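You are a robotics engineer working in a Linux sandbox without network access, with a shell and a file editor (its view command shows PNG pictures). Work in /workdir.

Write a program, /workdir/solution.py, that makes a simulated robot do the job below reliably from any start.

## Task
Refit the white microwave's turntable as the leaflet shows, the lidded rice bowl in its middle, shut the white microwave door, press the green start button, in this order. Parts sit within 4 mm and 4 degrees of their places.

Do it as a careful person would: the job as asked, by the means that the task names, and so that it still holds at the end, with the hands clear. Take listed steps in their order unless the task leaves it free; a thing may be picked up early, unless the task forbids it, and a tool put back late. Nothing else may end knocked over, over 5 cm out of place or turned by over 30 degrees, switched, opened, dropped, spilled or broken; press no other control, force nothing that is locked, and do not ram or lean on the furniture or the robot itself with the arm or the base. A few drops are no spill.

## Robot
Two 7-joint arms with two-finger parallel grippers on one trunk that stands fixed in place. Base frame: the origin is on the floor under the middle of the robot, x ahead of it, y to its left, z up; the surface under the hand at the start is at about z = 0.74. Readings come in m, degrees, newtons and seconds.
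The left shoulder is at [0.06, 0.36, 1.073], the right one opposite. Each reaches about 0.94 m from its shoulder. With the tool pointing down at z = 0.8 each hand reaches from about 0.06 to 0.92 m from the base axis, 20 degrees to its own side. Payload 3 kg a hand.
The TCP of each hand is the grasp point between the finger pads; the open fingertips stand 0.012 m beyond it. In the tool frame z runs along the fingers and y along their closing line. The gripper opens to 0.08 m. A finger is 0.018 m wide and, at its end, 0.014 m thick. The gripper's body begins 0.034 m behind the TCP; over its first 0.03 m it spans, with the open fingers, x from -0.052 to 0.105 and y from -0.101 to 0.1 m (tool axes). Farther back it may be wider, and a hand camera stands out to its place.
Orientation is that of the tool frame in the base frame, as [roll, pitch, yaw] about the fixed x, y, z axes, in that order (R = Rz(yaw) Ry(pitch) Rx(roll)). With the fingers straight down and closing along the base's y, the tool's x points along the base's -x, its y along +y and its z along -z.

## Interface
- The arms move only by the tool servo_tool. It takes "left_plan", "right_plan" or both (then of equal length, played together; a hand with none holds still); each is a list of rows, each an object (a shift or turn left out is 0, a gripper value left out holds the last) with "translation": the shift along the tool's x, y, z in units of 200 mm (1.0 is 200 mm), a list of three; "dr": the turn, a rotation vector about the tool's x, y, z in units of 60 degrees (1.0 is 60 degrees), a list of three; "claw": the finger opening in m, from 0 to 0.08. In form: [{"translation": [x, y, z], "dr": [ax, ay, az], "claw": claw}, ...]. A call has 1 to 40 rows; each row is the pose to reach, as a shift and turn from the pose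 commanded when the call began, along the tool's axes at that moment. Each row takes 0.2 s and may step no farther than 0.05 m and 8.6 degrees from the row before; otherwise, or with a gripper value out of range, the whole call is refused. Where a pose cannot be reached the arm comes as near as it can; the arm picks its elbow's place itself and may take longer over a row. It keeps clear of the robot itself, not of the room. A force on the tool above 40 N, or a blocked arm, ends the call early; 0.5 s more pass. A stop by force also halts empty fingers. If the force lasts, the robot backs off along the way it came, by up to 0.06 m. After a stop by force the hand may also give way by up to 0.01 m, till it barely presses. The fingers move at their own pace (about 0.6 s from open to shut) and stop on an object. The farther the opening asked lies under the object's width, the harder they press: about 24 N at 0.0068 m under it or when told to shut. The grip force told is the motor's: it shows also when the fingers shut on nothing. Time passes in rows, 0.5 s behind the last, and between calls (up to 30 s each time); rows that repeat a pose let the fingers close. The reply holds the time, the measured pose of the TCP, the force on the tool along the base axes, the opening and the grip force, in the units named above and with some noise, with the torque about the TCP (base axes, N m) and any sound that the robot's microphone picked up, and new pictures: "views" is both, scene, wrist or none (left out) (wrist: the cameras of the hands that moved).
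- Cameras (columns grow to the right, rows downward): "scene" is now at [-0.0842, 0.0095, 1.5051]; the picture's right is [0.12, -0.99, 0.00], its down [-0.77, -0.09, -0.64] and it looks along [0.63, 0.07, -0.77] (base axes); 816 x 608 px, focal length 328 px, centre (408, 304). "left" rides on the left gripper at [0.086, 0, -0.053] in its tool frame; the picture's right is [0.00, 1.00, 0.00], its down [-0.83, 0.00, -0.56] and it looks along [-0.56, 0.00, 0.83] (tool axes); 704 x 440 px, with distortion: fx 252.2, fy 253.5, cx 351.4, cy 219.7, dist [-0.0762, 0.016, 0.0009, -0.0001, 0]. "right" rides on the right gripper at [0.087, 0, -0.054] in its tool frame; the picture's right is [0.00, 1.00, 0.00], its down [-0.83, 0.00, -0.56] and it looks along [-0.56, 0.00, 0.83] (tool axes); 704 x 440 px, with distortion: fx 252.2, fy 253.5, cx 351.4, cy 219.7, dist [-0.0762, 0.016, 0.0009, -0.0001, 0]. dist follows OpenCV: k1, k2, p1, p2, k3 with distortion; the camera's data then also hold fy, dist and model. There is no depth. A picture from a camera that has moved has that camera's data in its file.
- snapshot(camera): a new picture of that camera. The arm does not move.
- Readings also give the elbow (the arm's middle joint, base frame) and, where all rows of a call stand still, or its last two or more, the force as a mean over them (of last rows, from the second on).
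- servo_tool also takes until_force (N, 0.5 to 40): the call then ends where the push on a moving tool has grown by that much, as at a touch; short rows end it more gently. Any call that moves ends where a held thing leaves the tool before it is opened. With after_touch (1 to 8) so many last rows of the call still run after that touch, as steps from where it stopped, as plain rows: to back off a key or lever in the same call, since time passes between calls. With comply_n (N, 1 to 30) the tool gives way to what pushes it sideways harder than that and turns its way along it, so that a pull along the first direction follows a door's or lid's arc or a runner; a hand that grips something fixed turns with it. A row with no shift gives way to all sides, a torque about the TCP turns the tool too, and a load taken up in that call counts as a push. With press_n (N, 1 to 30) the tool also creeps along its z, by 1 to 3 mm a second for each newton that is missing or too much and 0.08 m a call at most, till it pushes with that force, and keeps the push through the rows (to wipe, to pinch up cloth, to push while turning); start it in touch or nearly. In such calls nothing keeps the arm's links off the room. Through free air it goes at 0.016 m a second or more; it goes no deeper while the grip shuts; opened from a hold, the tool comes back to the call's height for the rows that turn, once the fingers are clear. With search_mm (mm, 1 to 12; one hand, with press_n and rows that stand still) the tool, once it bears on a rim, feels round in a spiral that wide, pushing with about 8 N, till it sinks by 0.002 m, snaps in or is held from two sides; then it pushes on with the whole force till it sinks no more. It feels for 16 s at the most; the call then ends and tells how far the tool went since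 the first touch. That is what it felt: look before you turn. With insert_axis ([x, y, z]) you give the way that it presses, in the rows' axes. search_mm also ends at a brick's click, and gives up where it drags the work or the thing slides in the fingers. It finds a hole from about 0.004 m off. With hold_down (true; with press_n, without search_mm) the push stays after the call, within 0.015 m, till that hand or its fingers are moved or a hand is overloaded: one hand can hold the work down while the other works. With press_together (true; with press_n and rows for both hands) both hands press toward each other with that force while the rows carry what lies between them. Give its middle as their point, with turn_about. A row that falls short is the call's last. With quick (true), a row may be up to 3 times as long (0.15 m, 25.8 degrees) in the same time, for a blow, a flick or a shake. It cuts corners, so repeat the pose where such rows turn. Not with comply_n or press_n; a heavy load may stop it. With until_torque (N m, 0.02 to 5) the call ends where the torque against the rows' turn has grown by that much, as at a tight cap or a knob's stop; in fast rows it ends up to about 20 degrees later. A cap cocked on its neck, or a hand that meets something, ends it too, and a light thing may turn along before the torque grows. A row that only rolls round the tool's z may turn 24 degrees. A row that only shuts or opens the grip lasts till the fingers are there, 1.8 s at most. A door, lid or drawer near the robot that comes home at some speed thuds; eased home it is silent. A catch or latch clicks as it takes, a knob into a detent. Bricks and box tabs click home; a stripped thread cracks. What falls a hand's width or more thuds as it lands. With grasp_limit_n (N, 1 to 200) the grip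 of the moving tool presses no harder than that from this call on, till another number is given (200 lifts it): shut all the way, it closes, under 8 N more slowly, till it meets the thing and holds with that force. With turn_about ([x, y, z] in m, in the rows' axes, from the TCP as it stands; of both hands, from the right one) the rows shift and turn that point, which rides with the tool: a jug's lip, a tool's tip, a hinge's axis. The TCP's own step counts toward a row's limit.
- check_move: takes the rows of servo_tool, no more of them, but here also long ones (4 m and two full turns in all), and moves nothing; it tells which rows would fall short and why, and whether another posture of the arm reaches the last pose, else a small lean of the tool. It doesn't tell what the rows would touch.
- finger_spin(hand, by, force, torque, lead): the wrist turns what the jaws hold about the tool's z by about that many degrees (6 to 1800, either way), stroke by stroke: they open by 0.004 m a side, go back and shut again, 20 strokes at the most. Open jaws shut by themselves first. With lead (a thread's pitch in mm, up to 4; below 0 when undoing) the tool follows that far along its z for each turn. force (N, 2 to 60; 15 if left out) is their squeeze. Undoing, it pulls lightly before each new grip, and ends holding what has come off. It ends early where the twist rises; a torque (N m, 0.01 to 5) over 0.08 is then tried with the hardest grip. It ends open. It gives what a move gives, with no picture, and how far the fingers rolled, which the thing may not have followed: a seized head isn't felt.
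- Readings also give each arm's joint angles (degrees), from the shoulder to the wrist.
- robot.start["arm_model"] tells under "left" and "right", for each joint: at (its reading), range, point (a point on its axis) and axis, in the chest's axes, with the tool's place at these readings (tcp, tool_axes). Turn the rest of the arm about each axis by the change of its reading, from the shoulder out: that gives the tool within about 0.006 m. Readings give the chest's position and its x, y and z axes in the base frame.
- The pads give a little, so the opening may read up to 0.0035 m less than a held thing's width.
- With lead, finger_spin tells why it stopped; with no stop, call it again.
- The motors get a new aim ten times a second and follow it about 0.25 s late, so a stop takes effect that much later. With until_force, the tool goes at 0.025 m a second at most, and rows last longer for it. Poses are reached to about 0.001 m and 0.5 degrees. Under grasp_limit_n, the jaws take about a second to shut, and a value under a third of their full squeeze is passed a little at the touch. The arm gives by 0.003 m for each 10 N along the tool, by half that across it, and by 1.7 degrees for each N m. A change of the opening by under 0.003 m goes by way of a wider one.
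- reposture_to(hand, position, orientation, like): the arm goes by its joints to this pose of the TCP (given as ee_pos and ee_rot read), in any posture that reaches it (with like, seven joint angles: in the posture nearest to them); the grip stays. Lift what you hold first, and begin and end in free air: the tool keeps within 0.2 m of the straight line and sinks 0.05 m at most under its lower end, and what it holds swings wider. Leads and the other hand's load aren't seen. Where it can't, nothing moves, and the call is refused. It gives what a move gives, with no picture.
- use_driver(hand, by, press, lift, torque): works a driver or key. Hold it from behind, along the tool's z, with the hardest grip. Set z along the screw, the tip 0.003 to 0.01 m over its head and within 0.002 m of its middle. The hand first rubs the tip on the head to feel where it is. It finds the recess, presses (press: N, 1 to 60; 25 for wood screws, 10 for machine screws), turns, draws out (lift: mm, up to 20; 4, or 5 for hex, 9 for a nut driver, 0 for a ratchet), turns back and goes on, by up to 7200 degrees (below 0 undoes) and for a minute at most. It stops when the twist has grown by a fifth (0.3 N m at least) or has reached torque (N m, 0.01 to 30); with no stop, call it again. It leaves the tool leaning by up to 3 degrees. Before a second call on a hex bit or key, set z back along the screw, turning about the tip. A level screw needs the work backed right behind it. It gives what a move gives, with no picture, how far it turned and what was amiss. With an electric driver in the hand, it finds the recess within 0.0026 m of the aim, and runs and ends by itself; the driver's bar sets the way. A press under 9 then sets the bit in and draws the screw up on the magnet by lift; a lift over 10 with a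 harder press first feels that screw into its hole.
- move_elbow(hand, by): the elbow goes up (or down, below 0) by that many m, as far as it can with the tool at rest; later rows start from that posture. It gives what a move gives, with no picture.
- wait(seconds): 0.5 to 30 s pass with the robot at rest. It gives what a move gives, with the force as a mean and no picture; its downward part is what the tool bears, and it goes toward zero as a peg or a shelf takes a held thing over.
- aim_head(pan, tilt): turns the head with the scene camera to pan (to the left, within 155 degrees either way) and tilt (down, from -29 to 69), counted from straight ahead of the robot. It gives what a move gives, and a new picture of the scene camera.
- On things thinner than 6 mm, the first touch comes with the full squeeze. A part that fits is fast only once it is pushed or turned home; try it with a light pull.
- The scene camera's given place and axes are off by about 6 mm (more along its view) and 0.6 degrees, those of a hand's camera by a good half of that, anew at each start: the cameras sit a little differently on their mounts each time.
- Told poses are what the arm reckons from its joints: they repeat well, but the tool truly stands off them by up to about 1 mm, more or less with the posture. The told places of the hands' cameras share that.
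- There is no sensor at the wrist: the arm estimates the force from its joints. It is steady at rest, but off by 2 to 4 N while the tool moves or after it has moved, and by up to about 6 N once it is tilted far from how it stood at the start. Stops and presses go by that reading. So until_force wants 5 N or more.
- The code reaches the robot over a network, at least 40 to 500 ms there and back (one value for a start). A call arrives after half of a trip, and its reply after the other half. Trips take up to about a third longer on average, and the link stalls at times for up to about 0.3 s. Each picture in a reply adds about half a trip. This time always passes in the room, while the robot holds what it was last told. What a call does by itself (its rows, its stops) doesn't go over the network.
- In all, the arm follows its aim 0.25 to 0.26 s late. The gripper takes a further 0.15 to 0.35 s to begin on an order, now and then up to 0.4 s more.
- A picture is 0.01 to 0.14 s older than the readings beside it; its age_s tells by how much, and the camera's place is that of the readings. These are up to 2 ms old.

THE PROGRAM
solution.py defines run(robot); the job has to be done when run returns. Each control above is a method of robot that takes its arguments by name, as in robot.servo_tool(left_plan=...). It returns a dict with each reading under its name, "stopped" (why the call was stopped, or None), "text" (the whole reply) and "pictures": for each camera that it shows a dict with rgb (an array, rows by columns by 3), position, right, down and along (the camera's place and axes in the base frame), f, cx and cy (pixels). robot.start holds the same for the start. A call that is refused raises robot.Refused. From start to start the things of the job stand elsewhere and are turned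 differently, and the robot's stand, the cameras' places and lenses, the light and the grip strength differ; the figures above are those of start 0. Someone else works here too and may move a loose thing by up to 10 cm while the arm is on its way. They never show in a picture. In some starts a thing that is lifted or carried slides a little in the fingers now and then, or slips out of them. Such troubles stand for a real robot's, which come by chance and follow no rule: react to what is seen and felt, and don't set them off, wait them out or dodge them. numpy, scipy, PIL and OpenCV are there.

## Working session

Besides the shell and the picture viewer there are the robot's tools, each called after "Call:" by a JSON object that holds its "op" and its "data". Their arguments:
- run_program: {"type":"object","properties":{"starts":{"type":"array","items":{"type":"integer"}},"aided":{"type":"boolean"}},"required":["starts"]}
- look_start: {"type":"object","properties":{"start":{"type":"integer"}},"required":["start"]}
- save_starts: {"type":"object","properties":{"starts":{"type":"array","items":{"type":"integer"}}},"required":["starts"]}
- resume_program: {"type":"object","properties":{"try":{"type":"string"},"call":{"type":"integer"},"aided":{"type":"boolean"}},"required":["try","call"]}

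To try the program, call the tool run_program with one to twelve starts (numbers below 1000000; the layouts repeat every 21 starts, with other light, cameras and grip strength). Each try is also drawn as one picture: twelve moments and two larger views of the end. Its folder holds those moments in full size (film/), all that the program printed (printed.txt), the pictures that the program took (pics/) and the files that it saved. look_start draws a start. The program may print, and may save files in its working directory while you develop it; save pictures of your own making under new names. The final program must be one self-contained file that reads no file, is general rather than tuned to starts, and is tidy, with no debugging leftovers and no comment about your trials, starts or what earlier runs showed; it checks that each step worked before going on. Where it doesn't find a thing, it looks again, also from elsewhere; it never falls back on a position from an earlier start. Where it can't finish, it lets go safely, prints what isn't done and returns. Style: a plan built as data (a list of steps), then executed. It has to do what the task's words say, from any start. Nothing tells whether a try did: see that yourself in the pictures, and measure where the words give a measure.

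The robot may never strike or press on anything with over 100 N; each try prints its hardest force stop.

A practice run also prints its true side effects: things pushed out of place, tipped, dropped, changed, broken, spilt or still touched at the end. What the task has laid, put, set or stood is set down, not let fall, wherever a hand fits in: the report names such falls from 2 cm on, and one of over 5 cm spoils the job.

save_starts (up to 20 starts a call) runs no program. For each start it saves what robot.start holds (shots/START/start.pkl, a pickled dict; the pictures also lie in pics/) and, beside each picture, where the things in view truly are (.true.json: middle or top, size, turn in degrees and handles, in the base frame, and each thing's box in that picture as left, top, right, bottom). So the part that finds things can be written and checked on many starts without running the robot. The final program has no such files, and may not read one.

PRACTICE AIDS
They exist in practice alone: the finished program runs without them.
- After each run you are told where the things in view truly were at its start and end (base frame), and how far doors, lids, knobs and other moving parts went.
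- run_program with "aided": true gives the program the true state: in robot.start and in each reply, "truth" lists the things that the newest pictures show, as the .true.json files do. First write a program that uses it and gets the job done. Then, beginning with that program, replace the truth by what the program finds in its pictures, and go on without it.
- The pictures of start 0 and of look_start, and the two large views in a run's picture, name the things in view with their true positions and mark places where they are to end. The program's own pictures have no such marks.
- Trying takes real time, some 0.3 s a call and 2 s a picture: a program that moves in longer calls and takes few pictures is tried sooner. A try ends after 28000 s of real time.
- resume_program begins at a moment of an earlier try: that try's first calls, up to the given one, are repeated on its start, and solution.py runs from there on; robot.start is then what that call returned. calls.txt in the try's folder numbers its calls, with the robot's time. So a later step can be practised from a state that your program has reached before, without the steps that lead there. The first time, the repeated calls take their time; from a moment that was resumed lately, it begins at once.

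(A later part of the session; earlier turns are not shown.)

```bash
cd /workdir/dev && cat c_things.py e_survey.py f_transfer.py rp.py
```

```text
# ---------------------------------------------------------------- the things of the job
# The room's frame has its origin on the ground under the drive shaft, with x into the cavity.
# A part's frame has its origin in the middle of its underside, with x along a lobe or a wheel.

COUNTER, FLOOR, CEILING = .74, .782, 1.0
FRONT, PANEL = -.131, -.163
START_BUTTON = np.array([-.169, -.245, .812])
HINGE = np.array([-.161, .168, .89])

FURNITURE = np.array([
    [(FRONT, -.28, .76), (.16, .168, FLOOR)],       # cavity floor
    [(FRONT, -.28, CEILING), (.16, .168, 1.02)],    # roof
    [(FRONT, .151, .76), (.16, .168, 1.02)],        # left wall
    [(FRONT, -.28, .76), (.16, -.151, 1.02)],       # right wall
    [(.135, -.28, .76), (.16, .168, 1.02)],         # back wall
    [(PANEL, -.28, .76), (0, -.169, 1.02)],         # panel
    [(-.17, -.263, .8), (0, -.185, .824)],          # buttons
    [(-.183, -.247, .866), (0, -.199, .914)],       # dial
    [(-.11, -.3, 1.02), (.15, .17, 1.29)],          # leaflet
    [(-.42, -.8, 0), (.5, -.602, 3)],               # side wall of the room
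    [(-.4, .23, 0), (.5, 2, .93)],                  # sink unit
    [(-.385, -.33, 0), (.5, .23, COUNTER)],
    [(-.275, -.6, 0), (.5, 0, COUNTER)]])
OPEN_DOOR = np.array([[(-.498, .136, .76), (-.161, .168, 1.02)], [(-.48, .136, .79), (-.452, .213, .99)]])
SHUT_DOOR = np.array([[(-.163, -.169, .76), (FRONT, .168, 1.02)], [(-.208, -.151, .79), (FRONT, -.123, .99)]])


def inside(place):
    return place.p[0] > FRONT and abs(place.p[1]) < .15 and place.p[2] > .77


def upright(x, ys, zs, step=.01):
    """Outline of a rectangle that faces the robot."""
    return line(*[(x, ys[i], zs[k]) for i, k in ((0, 0), (0, 1), (1, 1), (1, 0), (0, 0))], step=step)


PANEL_OUTLINE = upright(PANEL, (-.1795, -.268), (.7735, 1.005))
MOUTH_OUTLINE = upright(FRONT, (-.151, .147), (.785, CEILING), .015)
MICROWAVE_OUTLINE = np.concatenate([PANEL_OUTLINE, MOUTH_OUTLINE])
BUTTON_OUTLINE = upright(START_BUTTON[0], (-.229, -.261), (.824, .802), .002)
SHAFT_TOP = np.array([0, 0, .788])


def pad_outline(opening):
    """The edges of both finger pads that the hand's camera sees, in the tool frame."""
    edges = [((8.7, 9.2, -5), (8.7, 9.2, 8)), ((8, 7.95, -6.3), (-7, 7.95, -6.3)),
             ((8.7, 2, 9), (8.7, 8.5, 9)), ((-8.7, 2, -6), (-8.7, 7.5, -6))]
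    pad = np.concatenate([line(*ends, step=1) for ends in edges]) / 1000 + (0, opening / 2, 0)
    return np.concatenate([pad, pad * (1, -1, 1)])


def hoop(radius, z, thickness, count):
    return [(*(radius * heading(a) + UP * z), thickness) for a in np.linspace(0, 360, count, endpoint=False)]


@dataclass(eq=False)
class Part:
    name: str
    radius: float
    rest: float                 # height of its underside where it waits
    seat: float                 # and where it belongs
    balls: np.ndarray
    body: Callable              # the outline that it is found by, from an eye point in its frame
    marks: Callable = None      # the outline that tells its yaw; it repeats every third of a turn
    tint: str = None
    glossy: bool = False        # whether the tint is lost in low, close views
    least_score: float = .3

    def tint_at(self, pose):
        """Things stand out as bright on the counter, but not before the white microwave."""
        return None if self.tint == "bright" and pose.p[2] > .77 else self.tint

    def outline(self, view, pose):
        eye = pose.inverse().apply(view.camera.p)
        marks = [self.marks(eye)] if self.marks not in (None, self.body) and eye[2] > .05 else []
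        return view.visible(np.concatenate([self.body(eye), *marks]), pose)


def lobes(eye):
    corners = [(x, y, 11.7) for x, y in ((7, -4.3), (17, -4.3), (19.4, 0), (17, 4.3), (7, 4.3))]
    return threefold(line(*corners, step=2.5) / 1000)


def band(eye):
    return np.concatenate([circle(.0865, .0095), circle(.0808, .0095)[:, ::-1]])


def wheels(eye):
    return tube(threefold(line((.089, 0, .007), (.096, 0, .007), step=.002)), .007, eye)


def hub(eye):
    return np.concatenate([circle(.022, -.001, 24), threefold(circle(.005, -.002, 10, (-.0155, 0)))])


def dome(eye):
    brim = silhouette(((.053, 0), (.064, .008), (.064, .0102), (.04, .0135), (.012, .015)), eye, 90)
    knob = [tube(line((0, 0, .016), (0, 0, .034), step=.0015), .0105, eye)] if eye[2] < .1 else []
    return np.concatenate([brim, *knob])


COUPLER = Part("drive coupler", .02, COUNTER, .783, np.array(hoop(.014, .008, .005, 3)),
               lobes, lobes, "bright", least_score=.5)
RING = Part("roller ring", .097, COUNTER, FLOOR, np.array(hoop(.0835, .0075, .004, 60) + hoop(.092, .009, .0055, 3)),
            band, wheels, "bright")
PLATE = Part("glass turntable", .1225, .78, .796, np.array(hoop(.117, .011, .006, 48) + hoop(.09, .007, .004, 16)),
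             lambda eye: silhouette(((.104, 0), (.1225, .0118), (.1205, .015)), eye), hub, "glass")
BOWL = Part("rice bowl", .0605, COUNTER, .8006, np.array(hoop(.052, .046, .01, 24) + hoop(.03, .023, .02, 8)),
            lambda eye: circle(.048, .0265), tint="yellow")
LID = Part("lid", .064, COUNTER, .849,
           np.array(hoop(.06, .007, .004, 36) + hoop(.035, .009, .005, 12) + [(0, 0, .026, .011)]),
           dome, tint="blue", glossy=True)
PARTS = (COUPLER, RING, PLATE, BOWL, LID)


# ---------------------------------------------------------------- finding things

INSPECTION = tool((-.13, 0, .862), 0, 20)


def withdraw_hands(cell):
    """Up, straight back and aside: safe before anything is known of the room."""
    for arm in cell.arms:
        here = arm.pose
        way = [Pose((*here.p[:2], 1.18), here.R), Pose((.33, here.p[1], 1.18), here.R)]
        arm.move(*way, *[arm.chain.pose(PARKED)] * (arm is cell.left), claw=.08)


def calibrate_camera(arm):
    """Finds how the camera sits on its mount from where it sees the finger pads."""
    arm.mount_error = Pose((0, 0, 0))
    view = arm.look()
    view.camera = arm.pose.inverse() * view.camera
    span = (.012, .001)
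    seen, score = search(view, pad_outline(arm.opening), arm.mount_error, grid(x=span, y=span, z=span),
                         (.003, .003, .004, .4, .4, .4), blur=2.0, tries=2)
    if score < .6:
        raise Trouble(f"the {arm.name} camera does not see its fingers")
    arm.mount_error = seen.inverse()


def find_microwave(cell):
    arm = cell.right
    ahead = Pose((.75, .05, 0))
    for vantage in ((.33, -.2, 1.15), (.3, -.1, 1.2), (.3, -.3, 1.2), (.36, 0, 1.2)):
        arm.move(tool(vantage, 0, 90, 180))
        view = arm.look()
        room, score = search(view, MICROWAVE_OUTLINE, ahead, grid(x=(.18, .005), y=(.25, .006), yaw=(8, 4)),
                             (.01, .01, .0003, 0, 0, 2), blur=2.0)
        if score > .45:
            break
    else:
        raise Trouble("the microwave was not found")
    cell.stand_at(room.inverse())
    cell.left.park()
    arm.go(OVERVIEWS[0])
    room, _ = search(arm.look(), MICROWAVE_OUTLINE, Pose((0, 0, 0)), grid(x=(.008, .002), y=(.008, .002), yaw=(1, .5)),
                     (.004, .004, 0, 0, 0, .5))
    cell.stand_at(room.inverse() * cell.base)
    arm.go(INSPECTION)
    cell.stand_at(cell.base + -spot_shaft(arm.look()))


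def spot_shaft(view):
    """How far off its expected place a close picture shows the drive shaft: a bright top, dark all round."""
    grey = cv2.GaussianBlur(np.log(view.rgb.mean(2) + 8), (0, 0), .8)
    shifts = grid(x=(.008, .0002), y=(.008, .0002))[:, :3]
    top, rim = (sample(grey, view.project(SHAFT_TOP + shifts[:, None] + radius * heading(np.arange(0, 360, 15))))
                for radius in (.0017, .0033))
    return shifts[np.argmax(np.tanh((top - rim) / .15).mean(1))]


def spot(view, part, middle, reach):
    """The best match for a part that lies level within reach (x, y) of a point, and its score."""
    step = np.linalg.norm(view.camera.p - middle) / 130
    offsets = grid(x=(reach[0], step), y=(reach[1], step), yaw=(52, 15) if part is COUPLER else (0, 1))
    spread = (.004, .004, 0, 0, 0, 15 if part.marks else 0)
    tint, turns, fits = part.tint_at(Pose(middle)), grid(yaw=(60, 1.5)), []
    for pose, _ in matches(view, part.body(UP), Pose(middle), offsets, spread, tint):
        if part.marks:
            pose = level(pose.p, pose.yaw + turns[np.argmax(view.scores(part.marks(UP), pose, turns)), 5])
        fits.append(settle(view, part.outline(view, pose), pose, spread, tint, (3, 2, 2)))
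    pose, score = best_of(fits)
    return level(pose.p, wrap(pose.yaw, 120)), score


def refine(view, part, guesses, reach, spread, close=True):
    """The best match for a part near any of some poses, of which the first is the likeliest, and its score."""
    step = np.linalg.norm(view.camera.p - guesses[0].p) / 130
    tint = None if part.glossy and close else part.tint_at(guesses[0])
    offsets, starts, fits = grid(x=(reach, step), y=(reach, step)), [], []
    for guess in guesses:
        scores = view.scores(part.outline(view, guess), guess, offsets, tint, 1.5)
        starts.append((guess + offsets[np.argmax(scores), :3], scores.max()))
    for pose, score in [(guesses[0], 0)] + sorted(starts, key=lambda start: -start[1])[:3]:
        for reaches in ((7, 6, 5), (4, 3, 3), (2.5, 2, 2)):
            pose, score = settle(view, part.outline(view, pose), pose, spread, tint, reaches)
        fits.append((pose, score))
    return max(fits, key=lambda fit: fit[1] - 6 * np.linalg.norm(fit[0].p - guesses[0].p)
               - .3 * np.linalg.norm(guesses[0].rotvec_to(fit[0])))


OVERVIEWS = [tool((-.33, -.17, 1.0), 0, 50), tool((-.33, -.05, .93), 0, 45), tool((-.3, -.3, .95), -10, 50),
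             tool((-.36, -.12, .9), 0, 30), tool((-.24, -.4, .97), -20, 50)]


def sighting(view, part, middle, reach):
    """The best match for a part in a region, and its score; it may lean, or lie on something."""
    flat, score = spot(view, part, np.array(middle), reach)
    perched, better = refine(view, part, [flat], .002, (.004, .004, .004, 3, 3, 2), close=False)
    raised = perched.tilt > 3.5 or perched.p[2] - middle[2] > (.004 if inside(flat) else .006)
    return (perched, better) if raised and better > score + .03 else (flat, score)


def note(cell, view, part, regions):
    """Notes where a picture shows a part, and tells whether it does."""
    place, score = best_of(sighting(view, part, *region) for region in regions)
    log('inspect' if inside(place) else 'survey', part.name, place.p, round(place.yaw), round(float(score), 2), err(cell, part, place))
    if score > part.least_score:
        cell.places[part] = place
    return score > part.least_score


def waiting_area(part):
    return [((-.12, -.43, part.rest), (.2, .14)) if part is PLATE else ((-.24, -.14, part.rest), (.15, .33))]


def cavity(part):
    heights = {part.seat, min(part.seat, BOWL.seat)}
    return [(UP * part.seat, (.008, .008))] + [((-part.radius / 2, 0, z), (.135 - part.radius / 2, .15 - part.radius))
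                                               for z in heights]


def look_from(cell, vantage):
    """A picture from the right hand, taken as near to a pose as there is room."""
    arm = cell.right
    cell.left.park()
    hand, around = np.concatenate([HAND_BALLS, finger_balls(.08)]), arm.obstacles()
    poses = [vantage + (-back, 0, back / 4) for back in np.arange(0, .21, .04)]
    arm.go(next((pose for pose in poses if around.gap_along(hand, [pose]) > .01), poses[-1]))
    if arm.opening < .07:
        arm.grip(.08)
    return arm.look()


def inspect(cell, part):
    """Looks into the cavity for a part."""
    view = look_from(cell, INSPECTION + ((-.04, 0, .01) if part.seat > PLATE.seat else 0))
    if part is PLATE:
        note(cell, view, RING, cavity(RING)[:1])
    return note(cell, view, part, cavity(part))


def find(cell, part):
    """Looks from one place after another till the part is seen; notes the parts that wait as well."""
    if part in cell.places and inside(cell.places[part]) and inspect(cell, part):
        return
    for vantage in OVERVIEWS:
        view = look_from(cell, vantage)
        for other in PARTS[PARTS.index(part) + 1:]:
            note(cell, view, other, waiting_area(other))
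        if note(cell, view, part, waiting_area(part) + cavity(part)):
            return
    if not inspect(cell, part):
        raise Trouble(f"the {part.name} was not found")


# ---------------------------------------------------------------- choosing how to carry a part

def pinch(point, yaw, dip, roll=0):
    """Tool pose that has the lowest corner of the pads at a point."""
    pose = tool(point, yaw, dip, roll)
    return pose * Pose((.009 * np.sign(pose.R[2, 0]), 0, -.012))


def penalty(room, enough):
    return 4 * max(0, 1 - room / enough) ** 2 if room > 0 else np.inf


DRAGS = sorted((np.array([x, y, 0]) for x in np.arange(-.1, .03, .02) for y in np.arange(-.06, .07, .02)),
               key=np.linalg.norm)
STAGING_SPOTS = list(product(np.arange(-.34, -.17, .04), np.arange(-.28, .09, .04), [COUNTER]))


@dataclass(eq=False)
class Grip:
    pose: Pose          # of the tool, in the part's frame
    width: float
    cost: float = 0
    enters: bool = True

    @property
    def opening(self):
        return self.width + .014


@dataclass
class Trip:
    cost: float = np.inf
    grip: Grip = None
    drag: np.ndarray = None     # shift along the counter before the part is lifted
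    goal: Pose = None           # where the part ends
    arm: Arm = None

    def __lt__(self, other):
        return self.cost < other.cost


class Planner:
    """Finds an arm, a grip and a free way that bring a part to its seat, or else to a handier spot."""

    part = None
    grips = ()
    drags = DRAGS
    hands = ("right", "left")
    carry_height = .803
    hover = .016            # how far over its seat it arrives
    fair_cost = np.inf      # above this, a stop on the counter for a new grip is considered
    may_swing = True        # whether the arm may take up another posture with the part in hand

    def __init__(self, cell, ignoring=None):
        self.cell, self.place = cell, cell.places[self.part]
        self.harmless = [self.part, ignoring, *(part for part, place in cell.places.items() if inside(place))]
        self.around = cell.obstacles(self.harmless)
        self.within = inside(self.place) and self.place.p[2] > self.part.seat - .02
        if self.within:
            self.drags, self.carry_height = DRAGS[:1], max(self.place.p[2] + .004, self.part.seat + self.hover)

    # -- the stretches of a trip, as tool poses

    def approach(self, grip, place):
        grasp = place * grip.pose
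        slant = grasp.R[:, 2] * -.035 + UP * (0 if inside(place) else .02)
        return [grasp + slant, grasp + slant * .3, grasp]

    def lift(self, grip, place, drag):
        grasp = place * grip.pose
        return [grasp + UP * .003, grasp + (drag + UP * .003), grasp + (drag + UP * (self.carry_height - place.p[2]))]

    def passage(self, grip, goal):
        return []

    def descent(self, grip, goal):
        back = PANEL - .015 - self.part.radius if inside(goal) and not self.within else 0
        return [goal * grip.pose + (back, 0, self.carry_height - goal.p[2]), goal * grip.pose + UP * self.hover]

    def onward(self, grip, goal):
        return self.passage(grip, goal) + self.descent(grip, goal) + self.approach(grip, goal)[::-1]

    def legs(self, trip, place):
        """The ways that the arm has to follow without a change of posture."""
        first = self.approach(trip.grip, place) + self.lift(trip.grip, place, trip.drag)
        second = self.onward(trip.grip, trip.goal)
        return [first, second] if self.may_swing else [first + second]

    # -- what they cost

    def crowding(self, way, grip, loaded):
        """A cost for how near hand and part come to other things."""
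        way, small = dense(way, .012), finger_balls(grip.opening)
        if loaded:
            small = np.concatenate([finger_balls(grip.width), placed(self.part.balls, grip.pose.inverse())])
        cost = penalty(self.around.gap_along(HAND_BALLS, way) - .002, .012)
        return cost if cost == np.inf else cost + penalty(self.around.gap_along(small, way), .005)

    def fetching(self, grip, place, drags):
        """Cost of taking the part up from a place, and the drag that frees it."""
        faces_robot = (place * grip.pose).R[0, 2] < -.3
        cost = np.inf if faces_robot else self.crowding(self.approach(grip, place), grip, False)
        best, best_drag = np.inf, None
        for drag in drags:
            extra = 10 * np.linalg.norm(drag)
            if cost + extra < cost + best:
                extra += self.crowding(self.lift(grip, place, drag), grip, True) / 2
                best, best_drag = (extra, drag) if extra < best else (best, best_drag)
        return grip.cost + cost + best, best_drag

    def yaw_cost(self, yaw):
        return abs(yaw) / 400

    def seatings(self, grip):
        """Yields (cost, seat) for the ways that the part, so held, goes in."""
        for yaw in range(-180, 180, 10):
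            seat = level(self.cell.seat_of(self.part), yaw)
            cost = self.yaw_cost(yaw) if (seat * grip.pose).R[0, 2] > .3 else np.inf
            for way, loaded in ((self.approach(grip, seat), False), (self.descent(grip, seat), True)):
                cost += cost < np.inf and self.crowding(way, grip, loaded)
            if cost < np.inf:
                yield cost, seat

    # -- the search

    def direct_trips(self, place, seatings, drags):
        trips = []
        for grip, seats in seatings.items():
            fetch, drag = self.fetching(grip, place, drags)
            trips += [Trip(fetch + cost, grip, drag, seat) for cost, seat in seats if fetch < np.inf]
        return sorted(trips)

    def fetches(self):
        """The beginnings of trips, the cheapest first."""
        fetches = ((grip, *self.fetching(grip, self.place, self.drags)) for grip in self.grips)
        return sorted(Trip(cost, grip, drag) for grip, cost, drag in fetches)

    def free_spots(self):
        spots = [level(*spot) for spot in product(STAGING_SPOTS, (-40, -20, 0, 20) if self.part.marks else [0])]
        return [spot for spot in spots if self.around.gap_along(self.part.balls + (0, 0, .01, .01), [spot]) > 0]

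    def handy_spots(self, seatings):
        """Free spots on the counter from which the part can go straight to its seat, with the cost of that."""
        onward = [(self.direct_trips(spot, seatings, DRAGS[:1]), spot) for spot in self.free_spots()]
        onward = sorted((entry for entry in onward if entry[0]), key=lambda entry: entry[0][0])
        return [(self.cheapest(trips[:4], spot).cost, spot) for trips, spot in onward[:16]]

    def staged_trip(self, spots):
        """The best trip to any of some (cost, spot) on the counter."""
        trips, spots = [], sorted(spots, key=lambda entry: entry[0])[:5]
        for fetch, (onward, spot), yaw in product(self.fetches()[:8], spots, range(0, 360, 120 if self.part.marks else 20)):
            goal = level(spot.p, spot.yaw + yaw)
            cost = self.fetching(fetch.grip, goal, DRAGS[:1])[0] + abs(wrap(goal.yaw - self.place.yaw)) / 90
            trips.append(Trip(fetch.cost + cost + onward, fetch.grip, fetch.drag, goal))
        return self.cheapest(sorted(trips), self.place)

    def cheapest(self, trips, place):
        """Gives the trips an arm; returns the best one."""
        best = Trip()
        for trip, (rank, name) in product(trips[:40], enumerate(self.hands)):
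            if (cost := trip.cost + rank) < best.cost:
                arm, grip = getattr(self.cell, name), trip.grip
                crossing = [self.lift(grip, place, trip.drag)[-1], self.onward(grip, trip.goal)[0]]
                cost += self.crowding(crossing, grip, True) / 2
                cost += sum(1 + 2 * (grip is failed.grip) for failed in self.cell.failures if arm is failed.arm)
                for leg in self.legs(trip, place):
                    cost += cost < best.cost and 2 * penalty(arm.plan(leg, self.around)[0], .02)
                best = min(best, Trip(cost, grip, trip.drag, trip.goal, arm))
        return best

    def choose(self):
        seatings = {grip: seats for grip in self.grips
                    if (grip.enters or self.within) and (seats := list(self.seatings(grip)))}
        direct = self.cheapest(self.direct_trips(self.place, seatings, self.drags), self.place)
        staged = self.staged_trip(self.handy_spots(seatings)) if direct.cost > self.fair_cost else Trip()
        return staged if staged.cost + 3 < direct.cost else direct

    def footprint(self):
        """Balls that cover the hand where it is low over the counter as it takes the part."""
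        way = self.approach(self.fetches()[0].grip, self.place)
        balls = np.concatenate([placed(HAND_BALLS, pose) for pose in way])
        return balls[balls[:, 2] - balls[:, 3] < .82]
import pickle,glob,sys,numpy as np
def P(t,off):
    y=np.radians(t['yaw']+90); return np.array(t['centre'][:2])-off*np.array([np.cos(y),np.sin(y)])
for d in sorted(sum((glob.glob('/workdir/runs/'+g) for g in sys.argv[1:]),[])):
    try: M=pickle.load(open(d+'/meta.pkl','rb'))
    except Exception: continue
    T={}; out=[]; last=None; S=None
    for m in M:
        T.update(m['truth'])
        if 'white microwave door' in T: S=np.array(T['white microwave door']['pivot'][:2])+(.161,-.168)
        p,r=T.get('small glass turntable'),T.get('roller ring')
        if S is None or not p or not r or np.linalg.norm(P(r,0)-S)>.03: continue
        s='R%d,%d'%tuple(np.round((P(r,.0052)-S)*1e3))
        if np.linalg.norm(P(p,0)-S)<.04: s+=' P%d,%d/%d'%(*np.round((P(p,0)-S)*1e3),p['tilt'])
        elif m['load']=='roller ring': continue
        if s!=last: out.append(s)
        last=s; yaw=(r['yaw']+150)%120-60
    if out: print(d.split('/')[-1],'yaw%d'%yaw,' | '.join(out[:int(__import__('os').environ.get('N',8))]))
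```

```bash
cd /workdir/dev && N=9 python3 rp.py '043_*' '039_*' '040_*'; for r in 11 10 13 1; do grep STATE ../runs/043_start$r/log.txt | tr '\n' ' '; echo; done; cat b_view.py
```

```text
039_start15 yaw-11 R1,2 | R3,2 P-15,2/8 | R3,2 P2,0/7 | R2,2 P3,0/2 | R1,2 P3,0/2 | R0,2 P1,0/0 | R1,2 P2,1/0
039_start7 yaw0 R3,2 | R3,1
040_start11 yaw-24 R-1,-1 | R2,-2 P-21,1/9 | R5,5 P0,-1/8 | R2,5 P-2,0/3 | R2,5 P0,0/3 | R2,5 P3,-1/3 | R2,4 P3,-1/3 | R-2,4 P0,-1/0 | R-2,4 P4,-1/0
040_start14 yaw-11 R0,-1 | R3,-1 P-15,2/8 | R3,-1 P2,-3/7 | R2,-1 P2,-3/2 | R2,-1 P2,-3/3 | R1,-1 P2,-2/3 | R1,-1 P0,0/0
040_start17 yaw-10 R0,-1 | R3,-2 P-15,1/8 | R3,-2 P3,0/7 | R0,-1 P2,1/3 | R0,-1 P2,1/2 | R0,-2 P1,0/0 | R0,-2 P2,0/0
040_start18 yaw-11 R-1,-2 | R3,-4 P-16,-2/7 | R2,-4 P1,-2/7 | R1,-4 P1,-2/2 | R1,-4 P0,-2/0 | R1,-4 P3,-1/0 | R1,-4 P3,-2/0 | R1,-4 P4,-2/0
040_start20 yaw11 R0,1 | R5,3 P-17,1/8 | R4,3 P2,0/7 | R2,3 P2,0/2 | R2,3 P2,-1/2 | R1,3 P1,-2/0
040_start4 yaw-13 R-2,-1 | R3,-2 P-22,-1/9 | R3,2 P1,-1/8 | R1,3 P-2,0/3 | R0,2 P-3,-2/3 | R-2,2 P-4,-1/0 | R-2,2 P-2,-1/0 | R-2,1 P-2,-1/0
040_start7 yaw-12 R-1,1 | R3,0 P-19,1/9 | R3,3 P3,0/8 | R0,4 P0,0/3 | R-7,2 P-3,-1/0 | R-7,2 P3,-1/0 | R-7,2 P3,-2/0 | R-7,2 P4,-2/0
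043_start1 yaw-14 R-1,-2 | R-1,-2 P-10,2/11 | R3,-1 P-21,0/8 | R4,3 P3,0/7 | R2,4 P3,0/2 | R0,4 P1,0/2 | R0,4 P0,0/0 | R0,4 P-1,-1/0 | R0,4 P0,0/0
043_start10 yaw-22 R0,2 | R0,2 P-6,1/15 | R4,3 P-20,-1/8 | R5,5 P5,0/7 | R2,5 P4,1/2 | R2,5 P2,0/0 | R2,5 P0,0/0 | R2,4 P-1,0/0 | R2,4 P-1,-1/0
043_start11 yaw-20 R0,0 | R0,0 P-6,0/11 | R3,0 P-20,1/8 | R5,5 P4,-1/8 | R3,5 P4,0/3 | R1,4 P2,0/3 | R1,4 P-1,-1/0 | R4,4 P1,-1/0 | R4,4 P0,-1/0
043_start13 yaw-22 R0,1 | R0,1 P-7,-3/13 | R4,2 P-19,2/9 | R4,4 P4,0/8 | R3,3 P4,0/2 | R1,3 P1,-1/0 | R1,3 P-1,0/0 | R2,3 P-1,0/0 | R2,3 P-2,0/0
043_start19 yaw-12 R-1,-1 | R-1,-1 P-10,2/14 | R3,-2 P-19,2/9 | R3,-1 P4,0/7 | R2,-2 P4,0/3 | R1,-2 P4,0/3 | R0,-2 P1,0/0 | R1,-2 P1,0/0
043_start7 yaw-12 R-1,2 | R-1,2 P-12,0/15 | R3,1 P-19,3/9 | R3,3 P4,0/8 | R0,4 P1,1/3 | R-7,2 P-2,-1/0 | R0,2 P4,-1/0 | R0,2 P0,0/0
043_start8 yaw-13 R0,-2 | R0,-2 P-9,1/11 | R3,0 P-21,1/8 | R3,2 P4,0/7 | R2,2 P4,0/2 | R0,2 P2,0/0 | R0,2 P-1,-1/0 | R0,2 P-1,0/0
043_start9 yaw-12 R0,-1 | R0,-1 P-7,0/15 | R3,-1 P-22,-1/9 | R3,2 P5,-1/7 | R2,2 P5,-1/3 | R1,1 P2,-1/0 | R1,1 P-1,-1/0
STATE 0 call 17 t 33.5 (array([-0.7,  0.8,  0.1]), np.float64(0.19)) STATE 1 call 141 t 441.1  STATE 2 call 185 t 535.7  STATE 3 call 214 t 605.9  
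STATE 0 call 15 t 28.4 (array([-1.5,  0. , -0.1]), np.float64(0.21)) STATE 1 call 70 t 171.9  STATE 2 call 113 t 281.4  STATE 3 call 145 t 359.6  
STATE 0 call 10 t 24.5 (array([-1.8,  0.3,  0. ]), np.float64(0.26)) STATE 1 call 55 t 130.3  STATE 2 call 102 t 228.6  STATE 3 call 131 t 301.9  
STATE 0 call 12 t 26.4 (array([0.6, 0.1, 0.1]), np.float64(0.37)) STATE 1 call 66 t 161.1  STATE 2 call 104 t 246.8  STATE 3 call 133 t 318.4  


# ---------------------------------------------------------------- matching outlines to pictures

def line(*corners, step=0.004):
    """An outline is an array of short segments; this one runs through the corners."""
    points = [np.array(corners[0], float)]
    for corner in corners[1:]:
        count = int(np.ceil(np.linalg.norm(corner - points[-1]) / step))
        points += list(np.linspace(points[-1], corner, count + 1)[1:])
    return np.stack([points[:-1], points[1:]], 1)


def circle(radius, z, count=48, centre=(0, 0)):
    points = radius * heading(np.linspace(0, 360, count + 1)) + (*centre, z)
    return np.stack([points[:-1], points[1:]], 1)


def threefold(outline):
    return np.concatenate([outline @ turn(UP, a).T for a in (0, 120, 240)])


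def tube(spine, radius, eye):
    """The outline of a round rod, seen from a point."""
    across = np.cross(spine[:, 1] - spine[:, 0], eye - spine[:, 0])[:, None]
    across *= radius / np.linalg.norm(across, axis=2, keepdims=True)
    return np.concatenate([spine + across, (spine - across)[:, ::-1]])


def silhouette(profile, eye, count=120):
    """The outline of a turned body with these (radius, height) corners, seen from a point."""
    points = np.concatenate([circle(radius, z, 120)[:, 0] for radius, z in profile])
    rays = (points - eye) @ Rotation.align_vectors([-eye], [UP])[0].as_matrix()
    flat = rays[:, :2] / rays[:, 2:]
    hull = cv2.convexHull(np.float32(flat), clockwise=True, returnPoints=False).ravel()
    hull = np.append(hull, hull[0])
    run = np.append(0, np.cumsum(np.linalg.norm(np.diff(flat[hull], axis=0), axis=1)))
    even = np.stack([np.interp(np.linspace(0, run[-1], count + 1), run, axis) for axis in points[hull].T], 1)
    return np.stack([even[:-1], even[1:]], 1)


def nudged(pose, offsets):
    """Positions and axes of a pose after each offset: a shift, and a turn vector in degrees."""
    return pose.p + offsets[:, :3], Rotation.from_rotvec(offsets[:, 3:], degrees=True).as_matrix() @ pose.R


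HUES = {"blue": (-1, 0, 1), "yellow": (.5, .5, -1), "green": (-1, 1, 0)}


class View:
    """A picture with its camera's pose (x right, y down, z ahead)."""

    def __init__(self, picture, camera, screens):
        self.rgb = np.asarray(picture["rgb"], np.float32)
        self.camera, self.screens = camera, screens
        self.focal = np.float32([picture["f"], picture.get("fy", picture["f"])])
        self.centre = np.float32([picture["cx"], picture["cy"]])
        self.distortion = [float(k) for k in picture.get("dist", [0] * 5)]
        self.fields = {}

    def project(self, points):
        local = np.float32((points - self.camera.p) @ self.camera.R)
        depth = np.maximum(local[..., 2], 1e-3)
        x, y = local[..., 0] / depth, local[..., 1] / depth
        k1, k2, p1, p2, k3 = self.distortion
        r2 = np.minimum(x * x + y * y, 9)
        gain = 1 + r2 * (k1 + r2 * (k2 + r2 * k3)) + 2 * p1 * y + 2 * p2 * x
        return np.stack([x * gain + p2 * r2, y * gain + p1 * r2], -1) * self.focal + self.centre

    def visible(self, outline, pose):
        """Those segments of an outline that are in the picture and hidden by neither fingers nor furniture."""
        points = pose.apply(outline.mean(1))
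        pixels = self.project(points)
        rays = points[:, None] + (self.camera.p - points)[:, None] * np.linspace(.04, .8, 30)[:, None]
        shown = (self.screens.gap(np.pad(rays, ((0, 0), (0, 0), (0, 1)))) > 0) & (
            (pixels > 4) & (pixels < np.array(self.rgb.shape[1::-1]) - 8)).all(1)
        return outline[shown] if shown.mean() > .2 else outline

    def channel(self, tint):
        """The picture as brightness, or as how strongly each pixel leans to a colour."""
        if tint in HUES:
            return np.clip(self.rgb @ np.float32(HUES[tint]) / (self.rgb.max(2) + 15), 0, .6)
        return np.sqrt(self.rgb + 8)

    def edges(self, tint, blur):
        """Per pixel: the edge's strength (0 to 1) as a vector at twice its angle, and the gradient."""
        if (tint, blur) not in self.fields:
            gx, gy = gradients(self.channel(tint), blur)
            doubled = np.dstack([(gy * gy - gx * gx).sum(2), (-2 * gx * gy).sum(2)])
            size = np.sqrt(np.linalg.norm(doubled, axis=2, keepdims=True)) + 1e-6
            doubled /= size * (size + (.03 / blur if tint in HUES else 2 * np.median(size)))
            if tint == "glass":
                gx, gy = gradients(self.rgb @ np.float32((-.7, 1, -.3)) / (self.rgb.max(2) + 15), 2.5)
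            self.fields[tint, blur] = np.dstack([doubled, gx.sum(2), gy.sum(2)])
        return self.fields[tint, blur]

    def trace(self, segments):
        """Middles and unit directions of segments in the picture."""
        ends = self.project(segments)
        along = ends[..., 1, :] - ends[..., 0, :]
        return ends.mean(-2), along / (np.linalg.norm(along, axis=-1, keepdims=True) + 1e-9)

    def support(self, pixels, along, tint, blur):
        """How well the picture's edges run in these directions, from -1 to 1; a tint must be on their left."""
        field = sample(self.edges(tint, blur), pixels)
        u, v = along[..., 0], along[..., 1]
        match = field[..., 0] * (u * u - v * v) + field[..., 1] * 2 * u * v
        return match * np.where(field[..., 2] * v > field[..., 3] * u, 1, .35) if tint else match

    def scores(self, outline, pose, offsets, tint=None, blur=1.0):
        """Mean support of an outline at each offset from a pose."""
        means = []
        for first in range(0, len(offsets), 2000):
            p, R = nudged(pose, offsets[first:first + 2000])
            points = p[:, None] + outline.reshape(-1, 3) @ R.transpose(0, 2, 1)
            means.append(self.support(*self.trace(points.reshape(len(p), -1, 2, 3)), tint, blur).mean(1))
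        return np.concatenate(means)

    def pulls(self, outline, pose, spread, reach, tint):
        """Per segment: pixels to the edge nearby, that edge's strength, and pixels moved by each spread."""
        pixels, along = self.trace(pose.apply(outline))
        normal = along[:, ::-1] * (1, -1)
        steps = np.linspace(-reach, reach, 41)
        probes = pixels[:, None] + steps[:, None] * normal[:, None]
        strength = np.maximum(self.support(probes, along[:, None], tint, 1.0), 1e-3)
        strength = strength / (1 - .9 * strength)
        peak = steps[np.argmax(strength / (1 + (steps / reach) ** 2), 1)]
        weights = strength ** 3 * (np.abs(steps - peak[:, None]) < 1.2)
        p, R = nudged(pose, np.diag(spread) / 10)
        moved = np.array([self.trace(Pose(*nudge).apply(outline))[0] for nudge in zip(p, R)])
        return (weights @ steps / weights.sum(1), np.minimum(strength.max(1), 1),
                ((moved - pixels) * normal).sum(2).T * 10)


def gradients(image, blur):
    smooth = cv2.GaussianBlur(image, (0, 0), blur)
    return [np.atleast_3d(cv2.Scharr(smooth, -1, i, 1 - i)) / 32 for i in (1, 0)]


def sample(image, pixels):
    return cv2.remap(image, np.float32(pixels), None, cv2.INTER_LINEAR)


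def settle(view, outline, pose, spread, tint=None, reaches=(5, 4, 3, 2.5, 2, 2)):
    """Draws an outline onto the edges near it, as far as the spread (m, degrees) makes likely."""
    spread, x, fitted = np.array(spread, float), np.zeros(6), pose
    for reach in reaches:
        gaps, strength, J = view.pulls(outline, fitted, spread, reach, tint)
        step = np.zeros(6)
        for _ in range(4):
            weights = strength ** 2 / (1 + ((gaps - J @ step) / (reach / 4)) ** 2)
            step = np.linalg.solve(J.T * weights @ J + np.eye(6), J.T * weights @ gaps - x)
        x = x + step
        p, R = nudged(pose, np.array([x * spread]))
        fitted = Pose(p[0], R[0])
    return fitted, view.scores(outline, fitted, np.zeros((1, 6)), tint)[0]


def matches(view, outline, pose, offsets, spread, tint=None, blur=1.5, tries=4):
    """Settles an outline from the most promising offsets; yields poses with their scores."""
    scores = view.scores(outline, pose, offsets, tint, blur)
    for _ in range(tries):
        best = offsets[[np.argmax(scores)]]
        p, R = nudged(pose, best)
        yield settle(view, outline, Pose(p[0], R[0]), spread, tint, (3, 2.5, 2, 2, 2))
        scores[(np.abs(offsets - best) <= spread).all(1)] = -1


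def best_of(fits):
    return max(fits, key=lambda fit: fit[1])


def search(*arguments, **options):
    return best_of(matches(*arguments, **options))


def grid(**spans):
    """Offsets on a grid; each of x, y, z, roll, pitch, yaw may be given as (half range, step)."""
    axes = [spans.get(name, (0, 1)) for name in ("x", "y", "z", "roll", "pitch", "yaw")]
    values = [np.arange(-round(half / step), round(half / step) + 1) * step for half, step in axes]
    return np.stack(np.meshgrid(*values), -1).reshape(-1, 6).astype(float)
```

```bash
cd /workdir/runs && for r in 043_* 040_*; do echo "$r $(grep 'STATE 0' $r/log.txt | sed 's/.*array(//; s/, np.*//')"; sed -n '/^== .*roller ring/,/^STATE 2/p' $r/log.txt | grep -E '^inspect|^   ref' | tail -2 | sed 's/  */ /g' | cut -c1-130; done
```

```text
043_start1 [0.6, 0.1, 0.1])
 ref [ 0.0009 -0.0003 0.783 ] 0.68
inspect roller ring [ 0.0003 -0.0016 0.782 ] -8 0.58 ERR [ 0.9 0.4 -0.1] 0 true [-0.001 -0.002 0.782] yaw -9 tilt 0
043_start10 [-1.5,  0. , -0.1])
 ref [-0.0008 0.0006 0.783 ] 0.6
inspect roller ring [-0.0004 0.0021 0.782 ] -19 0.58 ERR [1.1 0.3 0.1] -0 true [-0.001 0.002 0.782] yaw -19 tilt 0
043_start11 [-0.7,  0.8,  0.1])
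 ref [-0.0034 0.0016 0.783 ] 0.7
inspect roller ring [0.0008 0.0001 0.782 ] -19 0.54 ERR [ 1.4 -0.4 -0.1] -0 true [-0.001 0.001 0.782] yaw -19 tilt 0
043_start13 [-1.8,  0.3,  0. ])
 ref [-0.001 -0.0021 0.783 ] 0.75
inspect roller ring [0.0012 0.0004 0.782 ] -20 0.61 ERR [ 2.8 -0.8 -0. ] 0 true [-0.002 0.001 0.782] yaw -21 tilt 0
043_start19 [-1.4, -0.5,  0.1])
 ref [-0.0014 -0.0008 0.783 ] 0.79
inspect roller ring [-0.0005 -0.0008 0.782 ] -10 0.63 ERR [ 2. 0.8 -0.1] -0 true [-0.002 -0.002 0.782] yaw -10 tilt 0
043_start7 [-0.9, -0.2, -0.1])
 ref [-0.0042 -0. 0.783 ] 0.73
inspect roller ring [-0.0004 0.0016 0.782 ] -10 0.62 ERR [ 1.6 -0.1 0.1] -0 true [-0.002 0.002 0.782] yaw -10 tilt 0
043_start8 [-0.2, -1.4,  0.1])
 ref [ 0.0011 -0.0008 0.783 ] 0.73
inspect roller ring [ 0.0005 -0.0022 0.782 ] -9 0.59 ERR [ 0.8 1.3 -0.1] -0 true [-0. -0.004 0.782] yaw -9 tilt 0
043_start9 [-1.8, -0.4,  0.1])
 ref [ 0.0007 -0.0003 0.783 ] 0.79
inspect roller ring [ 0.0001 -0.0003 0.782 ] -11 0.61 ERR [ 2. 1.2 -0.1] -1 true [-0.002 -0.002 0.782] yaw -10 tilt 0
040_start11 [-0.9,  0.9,  0.2])
 ref [-0.0036 0.0016 0.783 ] 0.77
inspect roller ring [-0.0005 -0.0006 0.782 ] -20 0.54 ERR [ 1.2 -0.4 -0.2] 1 true [-0.002 -0. 0.782] yaw -21 tilt 0
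040_start14 [-1.3,  0.8, -0. ])
inspect roller ring [-0.0026 0.0055 0.782 ] -10 0.5 ERR [-1.3 5.8 0. ] 1 true [-0.001 -0. 0.782] yaw -11 tilt 0
inspect roller ring [ 0.0004 -0.0007 0.782 ] -10 0.58 ERR [ 1.8 -0.5 0. ] 1 true [-0.001 -0. 0.782] yaw -11 tilt 0
040_start17 [-2.1,  1.5, -0. ])
 ref [-0.0006 -0.0002 0.783 ] 0.73
inspect roller ring [ 0.0004 -0.0009 0.782 ] -10 0.62 ERR [ 2.6 -1.3 0. ] -0 true [-0.002 0. 0.782] yaw -10 tilt 0
040_start18 [-1.4,  3.6, -0.1])
 ref [0.0009 0. 0.783 ] 0.72
inspect roller ring [-0.0001 -0.001 0.782 ] -11 0.61 ERR [ 2.4 -2.6 0.1] -0 true [-0.002 0.002 0.782] yaw -11 tilt 0
040_start20 [-0. , -0.7, -0.1])
 ref [-0.0005 -0. 0.783 ] 0.74
inspect roller ring [-0.0011 0.0006 0.782 ] 11 0.64 ERR [-0.7 0.5 0.1] -0 true [-0. 0. 0.782] yaw -109 tilt 0
040_start4 [-0.6,  0.5,  0. ])
 ref [-0.0002 -0.0007 0.783 ] 0.8
inspect roller ring [-0.0013 -0.0005 0.782 ] -9 0.63 ERR [ 1.4 0.1 -0. ] 0 true [-0.003 -0.001 0.782] yaw -10 tilt 0
040_start7 [-1.4,  0.1, -0.1])
inspect roller ring [-0.005 0.0068 0.782 ] -10 0.55 ERR [-2.5 5.9 0.1] -0 true [-0.002 0.001 0.782] yaw -10 tilt 0
inspect roller ring [-0.0006 0.0011 0.782 ] -10 0.63 ERR [1.9 0.1 0.1] -0 true [-0.002 0.001 0.782] yaw -10 tilt 0
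040_start8 [-0.5, -1.6,  0.1])
```

```bash
cd /workdir/runs && for r in 043_*; do echo "$r $(grep 'STATE 0' $r/log.txt | sed 's/.*array(//; s/, np.*//')"; sed -n '/^== .*roller ring/,/^STATE 2/p' $r/log.txt | grep -B1 -A4 -E '^   ref' | tail -6 | sed 's/q \[[^]]*\]//; s/  */ /g;s/\([[ -]\)0\./\1./g' | cut -c1-130; done
```

```text
043_start1 [0.6, 0.1, 0.1])
load [ .0003 -. . ] tilt .5 .49 ERR [1.2 .4 1.8] -0 true [-.001 -.001 .798] yaw -10 tilt 1
 ref [ .0009 -.0003 .783 ] .68
 #91 r serv t219 [-.0641 .0538 .8133] h48 d42 F [-.6 -2.2 .7] o0.0059 g21 
 #92 r serv t223 [-.063 .054 .7985] h48 d42 F [-1.9 -.8 3.4] o0.0059 g21 {'stopped': "stopped in row 12 (right hand): the force on
 #93 r serv t225 [-.0614 .0525 .7986] h47 d42 F [ 1.1 -2.8 3.1] o0.0111 g0 
 #94 r serv t227 [-.0805 .035 .8208] h47 d42 F [-1.6 -1.3 1.5] o0.0119 g0 
043_start10 [-1.5,  0. , -0.1])
load [ .0005 .0002 -.0003] tilt .5 .6 ERR [ 1.6 -.6 .4] -1 true [-. .001 .798] yaw -20 tilt 0
 ref [-.0008 .0006 .783 ] .6
 #107 r serv t270 [-.0457 -.0686 .8139] h-28 d42 F [ 1.5 -.3 -2.1] o0.0053 g27 
 #108 r serv t273 [-.0444 -.069 .7985] h-28 d42 F [1.8 .9 .7] o0.0053 g27 
 #109 r serv t275 [-.0444 -.0681 .7986] h-28 d42 F [3.3 2.6 .9] o0.0122 g0 
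 #110 r serv t277 [-.0685 -.0572 .8203] h-28 d41 F [ 1.1 1.4 -1.2] o0.0125 g0 
043_start11 [-0.7,  0.8,  0.1])
load [ . -.0001 .0008] tilt .7 .51 ERR [-2.5 .7 .7] 0 true [ .002 -. .798] yaw -20 tilt 0
 ref [-.0034 .0016 .783 ] .7
 #171 l serv t509 [-.0664 .0528 .8147] h49 d42 F [-.9 .6 1.7] o0.0052 g42 
 #172 l serv t512 [-.0655 .0542 .7986] h48 d42 F [-.6 . 5.6] o0.0052 g42 
 #173 l serv t514 [-.0639 .0521 .7996] h48 d42 F [ 5.4 -3.9 4.5] o0.0113 g0 
 #174 l serv t516 [-.0836 .0344 .8212] h49 d41 F [-.9 -.3 1.3] o0.0122 g0 
043_start13 [-1.8,  0.3,  0. ])
load [ . -.0001 -.0005] tilt .6 .48 ERR [ 1.6 -2.6 .7] -0 true [-.002 .003 .799] yaw -20 tilt 0
 ref [-.001 -.0021 .783 ] .75
 #87 l serv t201 [-.068 .0524 .8146] h49 d42 F [-2.6 4.3 1.1] o0.0056 g22 
 #88 l serv t204 [-.0676 .0522 .7993] h49 d42 F [-1.2 3. 4.2] o0.0056 g21 
 #89 l serv t206 [-.0661 .0508 .7997] h48 d42 F [ 3.5 -.3 5.3] o0.0101 g0 
 #90 l serv t208 [-.0857 .0327 .8223] h49 d42 F [-3. 4.1 3. ] o0.0115 g0 
043_start19 [-1.4, -0.5,  0.1])
load [ .0003 -.0003 .0011] tilt .6 .59 ERR [ .7 -.2 .9] -0 true [-. -.001 .798] yaw -10 tilt 1
 ref [-.0014 -.0008 .783 ] .79
 #101 r serv t238 [-.0648 .0527 .8126] h49 d42 F [-.1 -1.9 1.7] o0.0060 g31 
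 #102 r serv t242 [-.0656 .0517 .7987] h49 d42 F [-.7 -.6 2.3] o0.0060 g31 {'stopped': "stopped in row 12 (right hand): the force 
 #103 r serv t243 [-.0641 .0505 .7993] h49 d42 F [ 3. -3.5 2.9] o0.0113 g0 
 #104 r serv t245 [-.0835 .0333 .821 ] h48 d42 F [-1.4 .2 .9] o0.0121 g0 
043_start7 [-0.9, -0.2, -0.1])
load [-.0001 -.0007 -.0007] tilt .4 .6 ERR [-1.5 -.9 -.1] 0 true [ .001 -.001 .797] yaw -11 tilt 0
 ref [-.0042 -. .783 ] .73
 #105 l serv t226 [-.058 .0621 .8154] h42 d42 F [ 1.7 -.7 1.2] o0.0051 g26 
 #106 l serv t229 [-.0584 .0628 .8001] h42 d42 F [2.5 .1 2.9] o0.0051 g26 
 #107 l serv t231 [-.0584 .0628 .8001] h43 d42 F [.3 .1 1.7] o0.0122 g0 
 #108 l serv t233 [-.0772 .044 .8239] h43 d42 F [1.2 .6 .5] o0.0122 g0 
043_start8 [-0.2, -1.4,  0.1])
load [-.0005 .0007 -.0005] tilt .9 .57 ERR [1.6 1.9 1.3] -0 true [-.002 -. .795] yaw -10 tilt 0
 ref [ .0011 -.0008 .783 ] .73
 #127 l serv t292 [-.0538 .0617 .8135] h41 d42 F [-1.5 .3 .2] o0.0058 g21 
 #128 l serv t295 [-.0535 .0618 .7984] h41 d42 F [-2.1 .8 4.7] o0.0058 g21 
 #129 l serv t297 [-.0521 .0599 .7984] h40 d42 F [ 2.8 -3.5 4.8] o0.0104 g0 
 #130 l serv t299 [-.0736 .0444 .8188] h40 d42 F [-.5 1. 2.3] o0.0117 g0 
043_start9 [-1.8, -0.4,  0.1])
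load [-.0001 .0013 -.0001] tilt 1.7 .63 ERR [2.7 .6 1.5] 0 true [-.004 . .797] yaw -10 tilt 1
 ref [ .0007 -.0003 .783 ] .79
 #112 l serv t229 [-.0666 .0518 .8125] h50 d42 F [ 1.1 -.1 -3.4] o0.0056 g32 
 #113 l serv t232 [-.0656 .0512 .7974] h50 d42 F [ 1.7 -1.4 2.5] o0.0056 g32 
 #114 l serv t234 [-.0646 .0499 .7984] h49 d42 F [ 5.5 -6. -2. ] o0.0112 g0 
 #115 l serv t236 [-.0843 .0331 .8168] h48 d42 F [ 2.5 -1. -1.8] o0.0120 g0 
```

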